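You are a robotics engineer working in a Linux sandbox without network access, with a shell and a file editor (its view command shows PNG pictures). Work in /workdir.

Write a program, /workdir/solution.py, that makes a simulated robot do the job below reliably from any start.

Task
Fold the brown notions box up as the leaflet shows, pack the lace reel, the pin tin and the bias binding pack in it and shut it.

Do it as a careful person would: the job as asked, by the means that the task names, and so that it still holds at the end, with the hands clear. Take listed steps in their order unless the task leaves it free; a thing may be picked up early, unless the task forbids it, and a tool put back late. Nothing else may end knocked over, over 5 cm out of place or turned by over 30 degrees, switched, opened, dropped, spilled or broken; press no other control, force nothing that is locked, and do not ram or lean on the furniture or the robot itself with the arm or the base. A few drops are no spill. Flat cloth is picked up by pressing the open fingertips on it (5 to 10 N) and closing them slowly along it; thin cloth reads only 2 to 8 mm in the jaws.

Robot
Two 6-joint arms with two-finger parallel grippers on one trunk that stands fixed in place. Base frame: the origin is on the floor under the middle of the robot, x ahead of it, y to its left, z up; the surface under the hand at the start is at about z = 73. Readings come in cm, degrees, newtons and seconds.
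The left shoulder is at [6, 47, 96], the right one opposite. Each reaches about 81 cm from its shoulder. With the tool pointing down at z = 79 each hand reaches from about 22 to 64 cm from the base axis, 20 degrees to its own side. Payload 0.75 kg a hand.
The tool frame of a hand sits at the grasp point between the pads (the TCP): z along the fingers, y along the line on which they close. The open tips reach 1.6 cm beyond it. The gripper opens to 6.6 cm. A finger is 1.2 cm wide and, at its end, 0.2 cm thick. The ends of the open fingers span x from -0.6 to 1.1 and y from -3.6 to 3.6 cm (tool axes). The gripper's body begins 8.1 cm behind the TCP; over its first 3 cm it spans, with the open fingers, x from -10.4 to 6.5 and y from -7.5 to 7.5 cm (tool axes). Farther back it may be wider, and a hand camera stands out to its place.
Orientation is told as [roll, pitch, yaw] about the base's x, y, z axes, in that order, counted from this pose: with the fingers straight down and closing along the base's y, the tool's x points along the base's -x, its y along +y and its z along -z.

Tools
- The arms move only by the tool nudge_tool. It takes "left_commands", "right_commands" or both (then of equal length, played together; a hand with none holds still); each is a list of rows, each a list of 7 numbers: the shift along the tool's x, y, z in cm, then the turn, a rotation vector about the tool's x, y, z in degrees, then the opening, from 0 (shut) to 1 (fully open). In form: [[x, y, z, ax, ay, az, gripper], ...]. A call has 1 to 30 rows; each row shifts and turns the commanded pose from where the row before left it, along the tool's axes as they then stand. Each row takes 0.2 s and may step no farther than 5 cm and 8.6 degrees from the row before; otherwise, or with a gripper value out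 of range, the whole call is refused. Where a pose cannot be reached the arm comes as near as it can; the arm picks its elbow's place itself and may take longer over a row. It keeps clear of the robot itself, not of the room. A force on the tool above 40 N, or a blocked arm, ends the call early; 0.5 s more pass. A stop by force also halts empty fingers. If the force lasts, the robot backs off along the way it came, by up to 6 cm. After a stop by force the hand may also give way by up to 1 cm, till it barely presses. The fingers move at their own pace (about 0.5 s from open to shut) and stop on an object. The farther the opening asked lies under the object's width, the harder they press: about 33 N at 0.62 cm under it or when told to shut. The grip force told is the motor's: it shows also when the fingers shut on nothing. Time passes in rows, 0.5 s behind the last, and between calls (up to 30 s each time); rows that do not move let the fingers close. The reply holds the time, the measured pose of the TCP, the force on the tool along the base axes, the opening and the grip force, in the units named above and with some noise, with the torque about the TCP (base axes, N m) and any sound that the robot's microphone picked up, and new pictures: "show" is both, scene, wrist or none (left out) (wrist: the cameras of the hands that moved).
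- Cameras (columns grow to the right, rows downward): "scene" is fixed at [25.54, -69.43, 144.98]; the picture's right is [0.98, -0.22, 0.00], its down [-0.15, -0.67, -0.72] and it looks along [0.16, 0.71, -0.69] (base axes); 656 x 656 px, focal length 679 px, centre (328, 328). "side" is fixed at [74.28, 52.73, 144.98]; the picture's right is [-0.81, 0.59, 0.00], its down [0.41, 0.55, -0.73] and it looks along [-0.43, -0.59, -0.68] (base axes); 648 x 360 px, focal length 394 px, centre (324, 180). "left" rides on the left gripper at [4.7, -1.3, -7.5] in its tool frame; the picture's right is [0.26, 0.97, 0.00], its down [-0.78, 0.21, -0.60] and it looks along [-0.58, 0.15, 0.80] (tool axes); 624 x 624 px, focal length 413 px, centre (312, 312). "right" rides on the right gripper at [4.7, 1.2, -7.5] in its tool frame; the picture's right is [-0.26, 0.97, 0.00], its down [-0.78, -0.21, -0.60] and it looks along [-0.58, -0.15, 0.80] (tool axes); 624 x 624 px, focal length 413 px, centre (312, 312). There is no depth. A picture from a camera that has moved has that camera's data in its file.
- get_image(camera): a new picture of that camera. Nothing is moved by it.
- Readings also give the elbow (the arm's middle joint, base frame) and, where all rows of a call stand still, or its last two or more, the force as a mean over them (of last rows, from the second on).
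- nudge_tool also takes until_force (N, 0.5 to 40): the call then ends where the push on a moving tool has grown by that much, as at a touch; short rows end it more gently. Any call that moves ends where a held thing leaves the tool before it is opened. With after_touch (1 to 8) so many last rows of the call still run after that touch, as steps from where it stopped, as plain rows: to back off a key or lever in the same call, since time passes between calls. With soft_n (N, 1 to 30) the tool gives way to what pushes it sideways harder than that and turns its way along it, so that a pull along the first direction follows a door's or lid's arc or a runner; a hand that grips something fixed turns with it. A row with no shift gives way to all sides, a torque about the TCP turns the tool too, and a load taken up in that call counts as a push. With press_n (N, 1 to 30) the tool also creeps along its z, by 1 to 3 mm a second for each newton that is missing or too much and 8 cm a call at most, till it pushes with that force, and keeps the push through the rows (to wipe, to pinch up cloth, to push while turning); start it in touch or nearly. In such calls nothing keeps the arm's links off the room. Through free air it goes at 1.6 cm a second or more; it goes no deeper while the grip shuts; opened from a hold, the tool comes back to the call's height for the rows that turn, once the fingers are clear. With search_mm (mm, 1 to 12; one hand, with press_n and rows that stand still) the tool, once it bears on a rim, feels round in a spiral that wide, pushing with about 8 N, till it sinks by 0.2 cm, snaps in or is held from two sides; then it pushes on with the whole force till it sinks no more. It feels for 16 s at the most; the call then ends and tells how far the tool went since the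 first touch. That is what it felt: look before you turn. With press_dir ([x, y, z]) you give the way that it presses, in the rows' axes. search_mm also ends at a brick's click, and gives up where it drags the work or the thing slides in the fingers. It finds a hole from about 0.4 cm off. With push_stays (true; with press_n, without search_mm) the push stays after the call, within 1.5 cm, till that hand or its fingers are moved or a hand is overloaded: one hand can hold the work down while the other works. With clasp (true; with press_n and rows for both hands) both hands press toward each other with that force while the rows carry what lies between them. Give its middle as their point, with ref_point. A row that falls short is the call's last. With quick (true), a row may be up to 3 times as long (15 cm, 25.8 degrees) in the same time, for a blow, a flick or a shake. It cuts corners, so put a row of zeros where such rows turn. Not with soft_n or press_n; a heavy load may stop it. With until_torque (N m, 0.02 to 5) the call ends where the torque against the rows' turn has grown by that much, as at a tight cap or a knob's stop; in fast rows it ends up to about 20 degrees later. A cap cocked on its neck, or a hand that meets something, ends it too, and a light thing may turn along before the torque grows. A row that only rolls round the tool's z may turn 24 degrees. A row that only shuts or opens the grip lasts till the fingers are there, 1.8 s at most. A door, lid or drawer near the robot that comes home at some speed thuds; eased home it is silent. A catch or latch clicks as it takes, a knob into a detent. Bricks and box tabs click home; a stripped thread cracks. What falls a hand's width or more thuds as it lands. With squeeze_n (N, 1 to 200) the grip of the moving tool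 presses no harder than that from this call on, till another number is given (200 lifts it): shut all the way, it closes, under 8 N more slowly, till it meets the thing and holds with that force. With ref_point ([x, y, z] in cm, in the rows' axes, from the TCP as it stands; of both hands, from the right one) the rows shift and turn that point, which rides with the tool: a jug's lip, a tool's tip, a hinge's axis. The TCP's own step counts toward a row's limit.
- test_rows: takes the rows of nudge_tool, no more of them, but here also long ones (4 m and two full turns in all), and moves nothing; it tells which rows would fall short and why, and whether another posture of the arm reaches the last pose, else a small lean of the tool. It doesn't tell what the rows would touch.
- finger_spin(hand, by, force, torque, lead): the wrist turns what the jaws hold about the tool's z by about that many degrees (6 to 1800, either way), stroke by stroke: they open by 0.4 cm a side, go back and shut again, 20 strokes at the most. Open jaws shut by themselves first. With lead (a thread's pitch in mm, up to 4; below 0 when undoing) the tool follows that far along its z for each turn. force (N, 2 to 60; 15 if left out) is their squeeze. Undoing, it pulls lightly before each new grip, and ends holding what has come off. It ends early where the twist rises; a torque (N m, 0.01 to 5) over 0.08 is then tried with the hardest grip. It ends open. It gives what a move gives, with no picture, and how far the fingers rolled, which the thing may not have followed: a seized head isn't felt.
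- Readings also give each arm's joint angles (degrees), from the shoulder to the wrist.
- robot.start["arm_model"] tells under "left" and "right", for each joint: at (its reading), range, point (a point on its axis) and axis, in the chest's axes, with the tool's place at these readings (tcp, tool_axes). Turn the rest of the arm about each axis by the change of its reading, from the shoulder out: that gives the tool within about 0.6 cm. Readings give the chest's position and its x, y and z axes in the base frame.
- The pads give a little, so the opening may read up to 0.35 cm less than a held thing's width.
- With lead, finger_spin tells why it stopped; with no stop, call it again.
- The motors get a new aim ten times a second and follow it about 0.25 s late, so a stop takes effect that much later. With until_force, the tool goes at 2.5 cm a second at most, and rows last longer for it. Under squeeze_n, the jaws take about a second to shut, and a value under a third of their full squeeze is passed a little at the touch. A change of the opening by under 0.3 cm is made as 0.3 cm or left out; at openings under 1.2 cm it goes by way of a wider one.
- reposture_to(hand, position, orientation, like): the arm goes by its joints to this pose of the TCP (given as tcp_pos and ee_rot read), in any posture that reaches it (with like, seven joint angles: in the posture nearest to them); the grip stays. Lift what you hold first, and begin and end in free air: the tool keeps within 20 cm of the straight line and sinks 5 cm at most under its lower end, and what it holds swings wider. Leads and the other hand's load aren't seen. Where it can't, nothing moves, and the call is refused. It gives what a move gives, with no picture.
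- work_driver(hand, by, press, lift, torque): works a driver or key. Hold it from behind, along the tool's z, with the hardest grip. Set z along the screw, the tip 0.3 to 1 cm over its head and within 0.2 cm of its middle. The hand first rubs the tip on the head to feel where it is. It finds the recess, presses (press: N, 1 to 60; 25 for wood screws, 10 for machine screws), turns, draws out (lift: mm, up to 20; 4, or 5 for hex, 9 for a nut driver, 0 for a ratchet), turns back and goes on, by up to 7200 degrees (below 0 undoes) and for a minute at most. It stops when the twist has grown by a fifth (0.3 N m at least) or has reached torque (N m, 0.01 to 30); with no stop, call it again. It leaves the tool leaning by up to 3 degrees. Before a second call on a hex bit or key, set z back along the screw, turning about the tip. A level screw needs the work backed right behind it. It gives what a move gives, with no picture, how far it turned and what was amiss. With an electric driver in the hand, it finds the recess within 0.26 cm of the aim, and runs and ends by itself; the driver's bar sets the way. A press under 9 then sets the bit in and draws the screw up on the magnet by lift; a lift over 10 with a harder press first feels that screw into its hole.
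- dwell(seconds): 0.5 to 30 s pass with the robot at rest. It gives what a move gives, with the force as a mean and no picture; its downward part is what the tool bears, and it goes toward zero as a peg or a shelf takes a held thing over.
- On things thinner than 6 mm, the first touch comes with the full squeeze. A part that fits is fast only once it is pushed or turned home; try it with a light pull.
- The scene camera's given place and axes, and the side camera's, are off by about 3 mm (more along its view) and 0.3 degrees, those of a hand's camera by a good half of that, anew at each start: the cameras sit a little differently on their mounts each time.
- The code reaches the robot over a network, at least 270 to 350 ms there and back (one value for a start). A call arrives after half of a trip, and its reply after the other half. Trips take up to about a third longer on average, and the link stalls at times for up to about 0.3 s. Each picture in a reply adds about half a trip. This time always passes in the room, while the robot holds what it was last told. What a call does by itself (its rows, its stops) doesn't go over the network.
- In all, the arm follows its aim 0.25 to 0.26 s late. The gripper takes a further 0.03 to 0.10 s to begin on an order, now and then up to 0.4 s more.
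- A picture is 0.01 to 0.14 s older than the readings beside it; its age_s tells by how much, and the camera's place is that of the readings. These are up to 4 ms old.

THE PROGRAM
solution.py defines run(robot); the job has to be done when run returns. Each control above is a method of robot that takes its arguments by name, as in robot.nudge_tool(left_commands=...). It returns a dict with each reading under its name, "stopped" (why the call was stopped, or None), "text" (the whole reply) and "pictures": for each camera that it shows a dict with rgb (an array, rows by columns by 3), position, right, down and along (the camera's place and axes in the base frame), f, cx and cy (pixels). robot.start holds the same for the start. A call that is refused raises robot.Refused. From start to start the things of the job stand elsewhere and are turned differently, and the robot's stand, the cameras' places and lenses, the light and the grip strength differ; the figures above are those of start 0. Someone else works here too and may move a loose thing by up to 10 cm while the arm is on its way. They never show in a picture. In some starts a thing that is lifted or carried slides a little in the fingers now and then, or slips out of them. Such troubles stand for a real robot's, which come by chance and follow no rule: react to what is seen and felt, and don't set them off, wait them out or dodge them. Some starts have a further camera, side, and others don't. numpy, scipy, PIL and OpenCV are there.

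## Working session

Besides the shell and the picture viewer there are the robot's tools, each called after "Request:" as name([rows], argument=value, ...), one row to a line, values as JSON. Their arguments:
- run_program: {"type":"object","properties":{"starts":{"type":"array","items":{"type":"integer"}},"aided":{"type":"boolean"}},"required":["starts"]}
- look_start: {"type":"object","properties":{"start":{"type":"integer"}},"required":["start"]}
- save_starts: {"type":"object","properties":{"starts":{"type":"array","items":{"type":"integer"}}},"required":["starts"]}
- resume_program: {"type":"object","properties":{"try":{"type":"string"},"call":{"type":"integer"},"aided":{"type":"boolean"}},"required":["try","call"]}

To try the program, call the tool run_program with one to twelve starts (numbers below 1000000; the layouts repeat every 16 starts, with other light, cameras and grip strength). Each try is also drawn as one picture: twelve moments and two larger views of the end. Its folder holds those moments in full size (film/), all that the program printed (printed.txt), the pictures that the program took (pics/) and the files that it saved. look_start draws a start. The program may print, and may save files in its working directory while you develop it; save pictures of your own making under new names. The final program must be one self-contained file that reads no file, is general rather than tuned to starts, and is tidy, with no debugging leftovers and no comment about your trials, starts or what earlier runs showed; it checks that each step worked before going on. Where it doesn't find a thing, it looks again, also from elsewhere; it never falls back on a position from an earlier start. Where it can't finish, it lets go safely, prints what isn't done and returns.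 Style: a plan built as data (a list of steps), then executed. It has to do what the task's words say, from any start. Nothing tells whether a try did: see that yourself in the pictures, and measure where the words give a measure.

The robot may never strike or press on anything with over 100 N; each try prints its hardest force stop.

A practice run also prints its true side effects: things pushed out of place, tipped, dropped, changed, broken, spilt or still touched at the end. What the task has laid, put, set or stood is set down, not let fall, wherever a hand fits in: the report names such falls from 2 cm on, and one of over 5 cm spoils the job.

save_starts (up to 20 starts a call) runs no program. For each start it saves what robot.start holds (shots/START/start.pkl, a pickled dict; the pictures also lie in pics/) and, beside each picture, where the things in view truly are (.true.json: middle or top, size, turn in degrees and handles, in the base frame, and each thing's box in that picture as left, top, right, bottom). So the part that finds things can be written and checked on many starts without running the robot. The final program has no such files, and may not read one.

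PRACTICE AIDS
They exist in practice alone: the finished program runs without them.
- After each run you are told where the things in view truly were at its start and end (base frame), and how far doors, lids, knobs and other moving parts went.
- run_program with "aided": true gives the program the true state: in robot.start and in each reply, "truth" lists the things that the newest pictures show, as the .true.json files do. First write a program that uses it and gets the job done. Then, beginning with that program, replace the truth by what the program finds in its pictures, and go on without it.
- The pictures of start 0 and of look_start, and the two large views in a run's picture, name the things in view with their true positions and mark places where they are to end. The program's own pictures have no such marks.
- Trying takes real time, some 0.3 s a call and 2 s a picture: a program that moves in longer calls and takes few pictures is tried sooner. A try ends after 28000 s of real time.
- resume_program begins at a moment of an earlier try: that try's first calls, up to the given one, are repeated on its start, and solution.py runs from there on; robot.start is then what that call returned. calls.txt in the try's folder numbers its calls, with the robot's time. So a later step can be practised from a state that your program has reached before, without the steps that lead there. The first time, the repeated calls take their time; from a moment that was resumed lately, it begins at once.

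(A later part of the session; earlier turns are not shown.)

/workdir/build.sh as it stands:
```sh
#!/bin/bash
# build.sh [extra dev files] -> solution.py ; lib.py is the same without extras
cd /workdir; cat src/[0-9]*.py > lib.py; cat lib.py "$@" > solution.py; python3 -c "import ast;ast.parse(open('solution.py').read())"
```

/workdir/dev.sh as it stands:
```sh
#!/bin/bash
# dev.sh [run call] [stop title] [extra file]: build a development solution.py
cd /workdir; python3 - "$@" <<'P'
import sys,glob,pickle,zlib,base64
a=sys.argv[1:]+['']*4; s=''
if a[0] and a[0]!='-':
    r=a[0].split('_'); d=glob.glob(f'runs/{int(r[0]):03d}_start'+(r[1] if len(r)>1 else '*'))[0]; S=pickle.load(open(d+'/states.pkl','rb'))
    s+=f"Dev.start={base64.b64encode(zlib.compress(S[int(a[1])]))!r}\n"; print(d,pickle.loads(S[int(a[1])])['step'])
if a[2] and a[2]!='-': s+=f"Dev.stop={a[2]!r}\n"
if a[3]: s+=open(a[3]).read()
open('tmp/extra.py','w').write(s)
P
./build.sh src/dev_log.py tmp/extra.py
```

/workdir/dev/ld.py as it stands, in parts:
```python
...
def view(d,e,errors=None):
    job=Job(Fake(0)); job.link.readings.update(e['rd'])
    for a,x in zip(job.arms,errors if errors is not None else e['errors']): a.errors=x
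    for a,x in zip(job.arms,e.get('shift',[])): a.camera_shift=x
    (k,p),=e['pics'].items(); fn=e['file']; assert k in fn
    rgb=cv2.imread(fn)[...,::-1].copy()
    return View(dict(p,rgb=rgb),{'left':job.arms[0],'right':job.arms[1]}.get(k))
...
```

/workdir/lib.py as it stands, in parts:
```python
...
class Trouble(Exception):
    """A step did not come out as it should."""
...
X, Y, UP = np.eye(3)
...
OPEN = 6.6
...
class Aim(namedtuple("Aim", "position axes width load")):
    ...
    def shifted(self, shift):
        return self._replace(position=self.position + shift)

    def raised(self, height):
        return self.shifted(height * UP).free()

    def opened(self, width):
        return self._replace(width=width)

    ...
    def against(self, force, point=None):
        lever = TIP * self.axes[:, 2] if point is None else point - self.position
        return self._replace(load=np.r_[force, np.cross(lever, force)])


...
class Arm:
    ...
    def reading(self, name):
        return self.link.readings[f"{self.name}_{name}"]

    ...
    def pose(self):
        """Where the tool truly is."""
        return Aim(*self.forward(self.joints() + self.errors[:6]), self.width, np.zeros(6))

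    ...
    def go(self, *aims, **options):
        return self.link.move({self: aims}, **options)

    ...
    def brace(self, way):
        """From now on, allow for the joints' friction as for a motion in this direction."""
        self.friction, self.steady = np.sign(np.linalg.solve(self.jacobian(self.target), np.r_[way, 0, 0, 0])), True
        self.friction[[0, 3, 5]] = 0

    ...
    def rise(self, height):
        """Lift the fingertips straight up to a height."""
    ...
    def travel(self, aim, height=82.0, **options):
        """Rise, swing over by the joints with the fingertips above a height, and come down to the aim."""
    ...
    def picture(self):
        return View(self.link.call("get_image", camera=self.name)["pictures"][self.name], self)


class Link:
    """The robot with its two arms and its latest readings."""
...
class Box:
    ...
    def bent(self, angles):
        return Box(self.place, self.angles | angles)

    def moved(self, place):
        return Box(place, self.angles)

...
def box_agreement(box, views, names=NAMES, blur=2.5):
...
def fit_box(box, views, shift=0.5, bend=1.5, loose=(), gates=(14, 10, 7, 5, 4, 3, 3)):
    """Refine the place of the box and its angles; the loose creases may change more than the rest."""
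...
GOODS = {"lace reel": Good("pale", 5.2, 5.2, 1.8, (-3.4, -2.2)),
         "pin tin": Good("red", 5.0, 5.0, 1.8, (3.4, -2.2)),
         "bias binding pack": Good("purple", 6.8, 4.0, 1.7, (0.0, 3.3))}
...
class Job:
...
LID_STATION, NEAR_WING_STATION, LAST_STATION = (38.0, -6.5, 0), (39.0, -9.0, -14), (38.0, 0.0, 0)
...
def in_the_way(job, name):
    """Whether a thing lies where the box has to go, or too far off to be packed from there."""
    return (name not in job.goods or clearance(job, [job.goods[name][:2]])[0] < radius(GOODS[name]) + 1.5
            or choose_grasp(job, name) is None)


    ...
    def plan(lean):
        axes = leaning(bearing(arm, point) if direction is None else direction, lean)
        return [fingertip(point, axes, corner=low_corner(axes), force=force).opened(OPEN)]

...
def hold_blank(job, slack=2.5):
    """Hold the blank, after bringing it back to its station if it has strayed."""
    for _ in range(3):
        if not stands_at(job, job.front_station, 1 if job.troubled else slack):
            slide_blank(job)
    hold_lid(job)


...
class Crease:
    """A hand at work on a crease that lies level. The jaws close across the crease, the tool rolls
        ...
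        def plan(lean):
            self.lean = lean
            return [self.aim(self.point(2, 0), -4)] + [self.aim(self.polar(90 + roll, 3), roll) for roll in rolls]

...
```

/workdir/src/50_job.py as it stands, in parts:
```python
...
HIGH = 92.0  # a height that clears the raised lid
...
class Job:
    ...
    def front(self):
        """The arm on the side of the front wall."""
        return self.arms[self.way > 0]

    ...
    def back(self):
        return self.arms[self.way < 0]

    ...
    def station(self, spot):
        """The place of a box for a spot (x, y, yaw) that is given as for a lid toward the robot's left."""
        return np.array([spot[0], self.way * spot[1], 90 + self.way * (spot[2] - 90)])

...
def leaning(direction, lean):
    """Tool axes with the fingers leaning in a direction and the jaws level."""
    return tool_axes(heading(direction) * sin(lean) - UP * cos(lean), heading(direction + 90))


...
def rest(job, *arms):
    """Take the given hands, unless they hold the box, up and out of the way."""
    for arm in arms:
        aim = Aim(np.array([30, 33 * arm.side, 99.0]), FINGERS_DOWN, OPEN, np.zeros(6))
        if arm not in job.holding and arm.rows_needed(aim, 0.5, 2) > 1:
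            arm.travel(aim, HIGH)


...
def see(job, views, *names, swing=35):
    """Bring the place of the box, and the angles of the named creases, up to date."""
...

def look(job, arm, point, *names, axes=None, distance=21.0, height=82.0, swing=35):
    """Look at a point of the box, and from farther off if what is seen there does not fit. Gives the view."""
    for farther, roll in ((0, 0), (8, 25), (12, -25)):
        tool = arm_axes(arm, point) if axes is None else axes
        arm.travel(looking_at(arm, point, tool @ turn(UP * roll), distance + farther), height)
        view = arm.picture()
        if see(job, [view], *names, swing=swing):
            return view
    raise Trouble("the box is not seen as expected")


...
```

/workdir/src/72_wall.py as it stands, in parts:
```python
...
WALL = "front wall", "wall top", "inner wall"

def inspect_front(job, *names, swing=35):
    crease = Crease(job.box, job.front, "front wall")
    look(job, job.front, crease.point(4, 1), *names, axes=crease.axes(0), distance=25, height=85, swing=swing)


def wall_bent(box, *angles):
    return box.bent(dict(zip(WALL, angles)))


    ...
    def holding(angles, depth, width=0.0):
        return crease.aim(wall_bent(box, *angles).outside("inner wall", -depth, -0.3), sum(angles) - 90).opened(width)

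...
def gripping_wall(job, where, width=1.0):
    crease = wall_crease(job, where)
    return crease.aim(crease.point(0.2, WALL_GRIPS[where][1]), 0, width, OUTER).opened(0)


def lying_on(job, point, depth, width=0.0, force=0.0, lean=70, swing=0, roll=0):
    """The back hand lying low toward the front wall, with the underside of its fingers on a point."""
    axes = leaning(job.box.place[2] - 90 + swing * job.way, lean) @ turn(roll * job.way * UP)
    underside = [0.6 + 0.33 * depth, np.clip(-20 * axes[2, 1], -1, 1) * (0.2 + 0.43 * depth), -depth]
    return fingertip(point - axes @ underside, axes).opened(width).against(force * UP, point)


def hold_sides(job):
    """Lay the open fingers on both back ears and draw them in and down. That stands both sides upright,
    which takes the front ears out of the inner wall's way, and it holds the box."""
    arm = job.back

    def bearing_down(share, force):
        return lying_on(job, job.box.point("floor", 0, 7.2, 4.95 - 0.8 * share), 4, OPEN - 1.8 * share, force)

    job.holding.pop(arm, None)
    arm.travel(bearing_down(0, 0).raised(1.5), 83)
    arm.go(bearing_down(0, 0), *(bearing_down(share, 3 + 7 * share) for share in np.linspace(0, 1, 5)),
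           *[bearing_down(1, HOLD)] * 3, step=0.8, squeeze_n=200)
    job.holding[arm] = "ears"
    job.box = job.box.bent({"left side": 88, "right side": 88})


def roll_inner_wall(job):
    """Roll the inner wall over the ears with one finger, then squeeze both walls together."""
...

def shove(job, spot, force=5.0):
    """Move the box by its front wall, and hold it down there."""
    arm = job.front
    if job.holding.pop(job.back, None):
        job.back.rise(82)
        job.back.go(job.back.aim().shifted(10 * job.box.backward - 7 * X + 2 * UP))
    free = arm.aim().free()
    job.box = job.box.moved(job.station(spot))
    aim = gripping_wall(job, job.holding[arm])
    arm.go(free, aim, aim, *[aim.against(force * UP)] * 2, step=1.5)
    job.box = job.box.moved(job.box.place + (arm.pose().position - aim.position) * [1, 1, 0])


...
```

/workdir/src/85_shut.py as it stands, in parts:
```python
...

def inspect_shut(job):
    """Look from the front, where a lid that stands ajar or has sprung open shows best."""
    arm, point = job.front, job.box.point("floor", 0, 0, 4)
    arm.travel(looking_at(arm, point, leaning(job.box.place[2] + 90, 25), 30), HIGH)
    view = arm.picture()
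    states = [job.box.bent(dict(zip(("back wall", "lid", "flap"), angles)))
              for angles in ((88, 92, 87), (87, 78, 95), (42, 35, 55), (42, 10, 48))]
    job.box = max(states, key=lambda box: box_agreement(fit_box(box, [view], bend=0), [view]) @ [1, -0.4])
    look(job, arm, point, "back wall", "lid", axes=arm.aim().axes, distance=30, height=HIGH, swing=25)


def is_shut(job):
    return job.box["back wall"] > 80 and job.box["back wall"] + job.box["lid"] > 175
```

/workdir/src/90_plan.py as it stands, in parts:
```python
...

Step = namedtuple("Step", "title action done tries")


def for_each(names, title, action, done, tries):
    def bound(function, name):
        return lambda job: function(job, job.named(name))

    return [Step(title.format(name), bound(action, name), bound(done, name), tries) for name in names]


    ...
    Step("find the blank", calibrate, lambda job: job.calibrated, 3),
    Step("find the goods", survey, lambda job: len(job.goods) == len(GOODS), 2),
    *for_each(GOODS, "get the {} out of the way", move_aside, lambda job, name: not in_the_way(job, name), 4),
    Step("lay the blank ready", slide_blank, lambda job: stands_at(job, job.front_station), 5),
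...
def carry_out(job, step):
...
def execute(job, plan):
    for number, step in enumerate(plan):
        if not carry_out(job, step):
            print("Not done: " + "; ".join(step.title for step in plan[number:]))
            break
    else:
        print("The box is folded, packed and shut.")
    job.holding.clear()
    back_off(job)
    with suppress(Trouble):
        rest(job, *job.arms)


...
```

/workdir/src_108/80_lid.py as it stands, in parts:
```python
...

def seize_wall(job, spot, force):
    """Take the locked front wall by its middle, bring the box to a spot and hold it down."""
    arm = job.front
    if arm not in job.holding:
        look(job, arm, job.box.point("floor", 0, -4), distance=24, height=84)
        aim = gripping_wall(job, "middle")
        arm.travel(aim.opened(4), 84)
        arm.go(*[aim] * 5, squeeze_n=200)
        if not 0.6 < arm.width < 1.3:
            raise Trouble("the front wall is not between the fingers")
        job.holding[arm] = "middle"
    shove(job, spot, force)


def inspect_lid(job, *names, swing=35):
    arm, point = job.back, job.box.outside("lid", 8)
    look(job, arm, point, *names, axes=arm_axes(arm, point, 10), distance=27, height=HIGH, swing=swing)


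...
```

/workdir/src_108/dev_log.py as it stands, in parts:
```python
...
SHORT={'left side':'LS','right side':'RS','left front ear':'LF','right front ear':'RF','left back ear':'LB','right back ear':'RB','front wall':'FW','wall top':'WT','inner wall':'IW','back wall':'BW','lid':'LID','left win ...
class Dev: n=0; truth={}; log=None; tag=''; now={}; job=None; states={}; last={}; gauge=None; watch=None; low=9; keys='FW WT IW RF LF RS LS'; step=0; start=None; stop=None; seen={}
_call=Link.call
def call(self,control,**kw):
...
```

```bash
cd /workdir && python3 - <<'P'
from dev.ed import sub, cut
sub('50_job.py','''def look(job, arm, point, *names, axes=None, distance=21.0, height=82.0, swing=35):
    """Look at a point of the box, and from farther off if what is seen there does not fit. Gives the view."""
''','''def look(job, arm, point, *names, axes=None, distance=21.0, height=82.0, swing=35, guesses=()):
    """Look at a point of the box, and from farther off if what is seen there does not fit. Gives the view.
    Guesses are sets of angles for the named creases, for when those may have ended in quite different ways."""
''','''        view = arm.picture()
        if see(job, [view], *names, swing=swing):''','''        view = arm.picture()
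        job.box = max((job.box.bent(dict(zip(names, angles))) for angles in guesses), default=job.box,
                      key=lambda box: box_agreement(fit_box(box, [view], bend=0), [view]) @ [1, -0.4])
        if see(job, [view], *names, swing=swing):''')
cut('85_shut.py','def inspect_shut(job):','def is_shut','''def inspect_shut(job):
    """Look from the front, where a lid that stands ajar or has sprung open shows best."""
    look(job, job.front, job.box.point("floor", 0, 0, 4), "back wall", "lid", "flap",
         axes=leaning(job.box.place[2] + 90, 25), distance=30, height=HIGH, swing=15,
         guesses=[(88, 92, 87), (87, 78, 95), (42, 35, 55), (42, 10, 48)])


''')
cut('72_wall.py','def shove(job, spot','',"""def has_wall(job):
    return job.front in job.holding and 0.6 < job.front.width < 1.3


def seize_wall(job, spot, force, where="middle"):
    \"\"\"Take the upright front wall, unless the hand has it, bring the box to a spot and hold it down there.\"\"\"
    arm = job.front
    if not has_wall(job):
        job.holding.pop(arm, None)
        look(job, arm, job.box.point("floor", 0, -4), distance=24, height=84)
        aim = gripping_wall(job, where)
        arm.travel(aim.opened(4), 84)
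        arm.go(*[aim] * 5, squeeze_n=200)
        if not 0.6 < arm.width < 1.3:
            raise Trouble("the front wall is not between the fingers")
        job.holding[arm] = where
    if job.holding.pop(job.back, None):
        job.back.rise(82)
        job.back.go(job.back.aim().shifted(10 * job.box.backward - 7 * X + 2 * UP))
    free = arm.aim().free()
    job.box = job.box.moved(job.station(spot))
    aim = gripping_wall(job, job.holding[arm])
    arm.go(free, aim, aim, *[aim.against(force * UP)] * 2, step=1.5)
    job.box = job.box.moved(job.box.place + (arm.pose().position - aim.position) * [1, 1, 0])
    if not has_wall(job):
        raise Trouble("the front wall has slipped from the hand")


def release_wall(job):
    arm, aim = job.front, job.front.aim().free()
    if job.holding.pop(arm, None):
        arm.steady = False
        arm.go(aim, *[aim.opened(3)] * 3, aim.opened(3).raised(6), squeeze_n=200)


def press_wall_top(job):
    \"\"\"While the front hand squeezes the walls, press the wall top down until the tabs click into their slots.
    Where that is not enough, the front hand drags the inner wall down too.\"\"\"
    arm, holder, clamp = job.back, job.front, job.front.aim()

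    def pressing(height, force=0.0):
        point = job.box.point("floor", -6 * job.way, -6.3, 5.15 + height)
        return lying_on(job, point, 1.4, 0, force, 58.5, 7, -35)

    arm.travel(pressing(5).shifted(6 * job.box.backward).opened(OPEN), 84)
    see(job, [arm.picture()])
    arm.go(*[arm.aim().opened(0)] * 2, pressing(4), pressing(4), pressing(1), pressing(0.3), step=1.5)
    arm.brace(-UP)
    holder.go(*[clamp] * 4, squeeze_n=11)
    for force in (10, 15, 19, 23, 27, 31):
        if not job.clicks and np.linalg.norm(arm.reading("ft_force")) < 32:
            arm.go(*[pressing(-0.1, force)] * 3)
    if not job.clicks:
        holder.go(*[clamp.shifted(-UP).against(16 * UP)] * 5, step=0.4)
    holder.go(*[holder.aim().free().opened(2.5 if job.clicks else 0)] * 5)
    arm.steady = False
    arm.go(pressing(0), pressing(4.5), pressing(4.5), pressing(6).shifted(8 * job.box.backward))


def lock_tabs(job):
    if job.box["front wall"] < 78:
        roll_inner_wall(job)
    if not job.clicks:
        seize_wall(job, LID_STATION, 5, "far end")
        press_wall_top(job)
    release_wall(job)
    if job.clicks:
        job.box = wall_bent(job.box, 89.5, 87, 92)
        look(job, job.front, job.box.point("floor", 0, -3), distance=24)
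    else:
        rest(job, job.back)
        inspect_front(job, *WALL, swing=20, guesses=[(90, 74, 105), (70, 50, 70), (48, 42, 58)])
""")
sub('72_wall.py','''def inspect_front(job, *names, swing=35):
    crease = Crease(job.box, job.front, "front wall")
    look(job, job.front, crease.point(4, 1), *names, axes=crease.axes(0), distance=25, height=85, swing=swing)''','''def inspect_front(job, *names, **options):
    crease = Crease(job.box, job.front, "front wall")
    look(job, job.front, crease.point(4, 1), *names, axes=crease.axes(0), distance=25, height=85, **options)''',
'''    hold_sides(job)
    inspect_front(job, *WALL, "left side", "right side", swing=15)''','''    if job.holding.get(job.back) != "ears":
        hold_blank(job)
    hold_sides(job)
    inspect_front(job, *WALL, "left side", "right side", swing=15)''')
cut('80_lid.py','def seize_wall(','def inspect_lid','')
sub('90_plan.py','Step = namedtuple("Step", "title action done tries")','# A step is tried until its check holds. One that is not vital only prepares the way for later steps.\nStep = namedtuple("Step", "title action done tries vital", defaults=[True])',
'def for_each(names, title, action, done, tries):','def for_each(names, title, action, done, *more):',
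'bound(done, name), tries) for','bound(done, name), *more) for',
'len(job.goods) == len(GOODS), 2),','len(job.goods) == len(GOODS), 2, False),',
'not in_the_way(job, name), 4),','not in_the_way(job, name), 4, False),',
'if not carry_out(job, step):\n            print("Not done: " + "; ".join(step.title for step in plan[number:]))','if not carry_out(job, step) and step.vital:\n            print("Not done: " + "; ".join(step.title for step in plan[number:] if step.vital))')
sub('dev_log.py','_call=Link.call','''_print=print
def print(*a,**k):
    with open('log.txt','a') as f: _print(*a,**k,file=f)
    if Dev.loud or (a and str(a[0]).startswith(('Not done','The box is','stop at'))): _print(*[str(x)[:400 if Dev.loud else 90] for x in a],**k)
_call=Link.call''','class Dev: n=0;','class Dev: loud=False; n=0;')
P
./build.sh && time python3 -m dev.dry 0 6 -c
```

```text
0 lace [40. 34.] clear 3.4; pin  [ 43. -37.] clear 2.5; bias [50. 35.] clear 3.1; The box is folded, packed and shut.
   t=892 {'fold the near back ear in': (1.6, 'd405', 'd405'), 'lock the tabs': (1.3, 'd405', 'wrist'), 'set the near back ear square': (2.1, 'd405', 'd405'), 'shut the lid': (0.4, 'plate', 'plate')}
6 lace [57. 22.] clear 2.8; bias [63. 51.] clear 24.4; The box is folded, packed and shut.
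   t=879 {'fold the near back ear in': (1.9, 'd405', 'd405'), 'lock the tabs': (1.3, 'wrist', 'd405'), 'set the near back ear square': (2.1, 'd405', 'd405'), 'shut the lid': (0.4, 'plate', 'plate')}
real	0m47.423s
user	0m47.196s
sys	0m0.085s
```

```bash
cd /workdir && (python3 -m dev.dry 1 2 3 4 5 7 8 > tmp/d1.txt & python3 -m dev.dry 9 10 11 12 13 14 15 > tmp/d2.txt; wait); cat tmp/d1.txt tmp/d2.txt | cut -c1-220; ./dev.sh - - -
```

```text
1 The box is folded, packed and shut.
   t=830 
2 pin  [ 53. -32.] clear 3.0; bias [41. 35.] clear 3.1; The box is folded, packed and shut.
   t=867 
3 pin  [ 52. -33.] clear 2.9; The box is folded, packed and shut.
   t=849 
4 bias [60. 30.] clear 3.1; The box is folded, packed and shut.
   t=847 
5 lace [63. 28.] clear 5.2; pin  [ 35. -38.] clear 3.1; bias [41. 35.] clear 3.1; The box is folded, packed and shut.
   t=901 
7 The box is folded, packed and shut.
   t=832 
8 pin  [ 50. -35.] clear 2.9; bias [44. 35.] clear 3.1; The box is folded, packed and shut.
   t=868 
9 pin  [ 35. -38.] clear 3.1; bias [35. 37.] clear 5.1; The box is folded, packed and shut.
   t=868 
10 The box is folded, packed and shut.
   t=830 
11 pin  [ 57. -24.] clear 2.5; The box is folded, packed and shut.
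   t=852 
12 pin  [ 43. -37.] clear 2.5; bias [38. 35.] clear 3.1; The box is folded, packed and shut.
   t=872 
13 pin  [ 35. -38.] clear 3.1; bias [50. 35.] clear 3.1; The box is folded, packed and shut.
   t=878 
14 pin  [ 35. -38.] clear 3.1; The box is folded, packed and shut.
   t=845 
15 lace [58. 24.] clear 3.1; pin  [ 43. -37.] clear 2.5; The box is folded, packed and shut.
   t=867 
```

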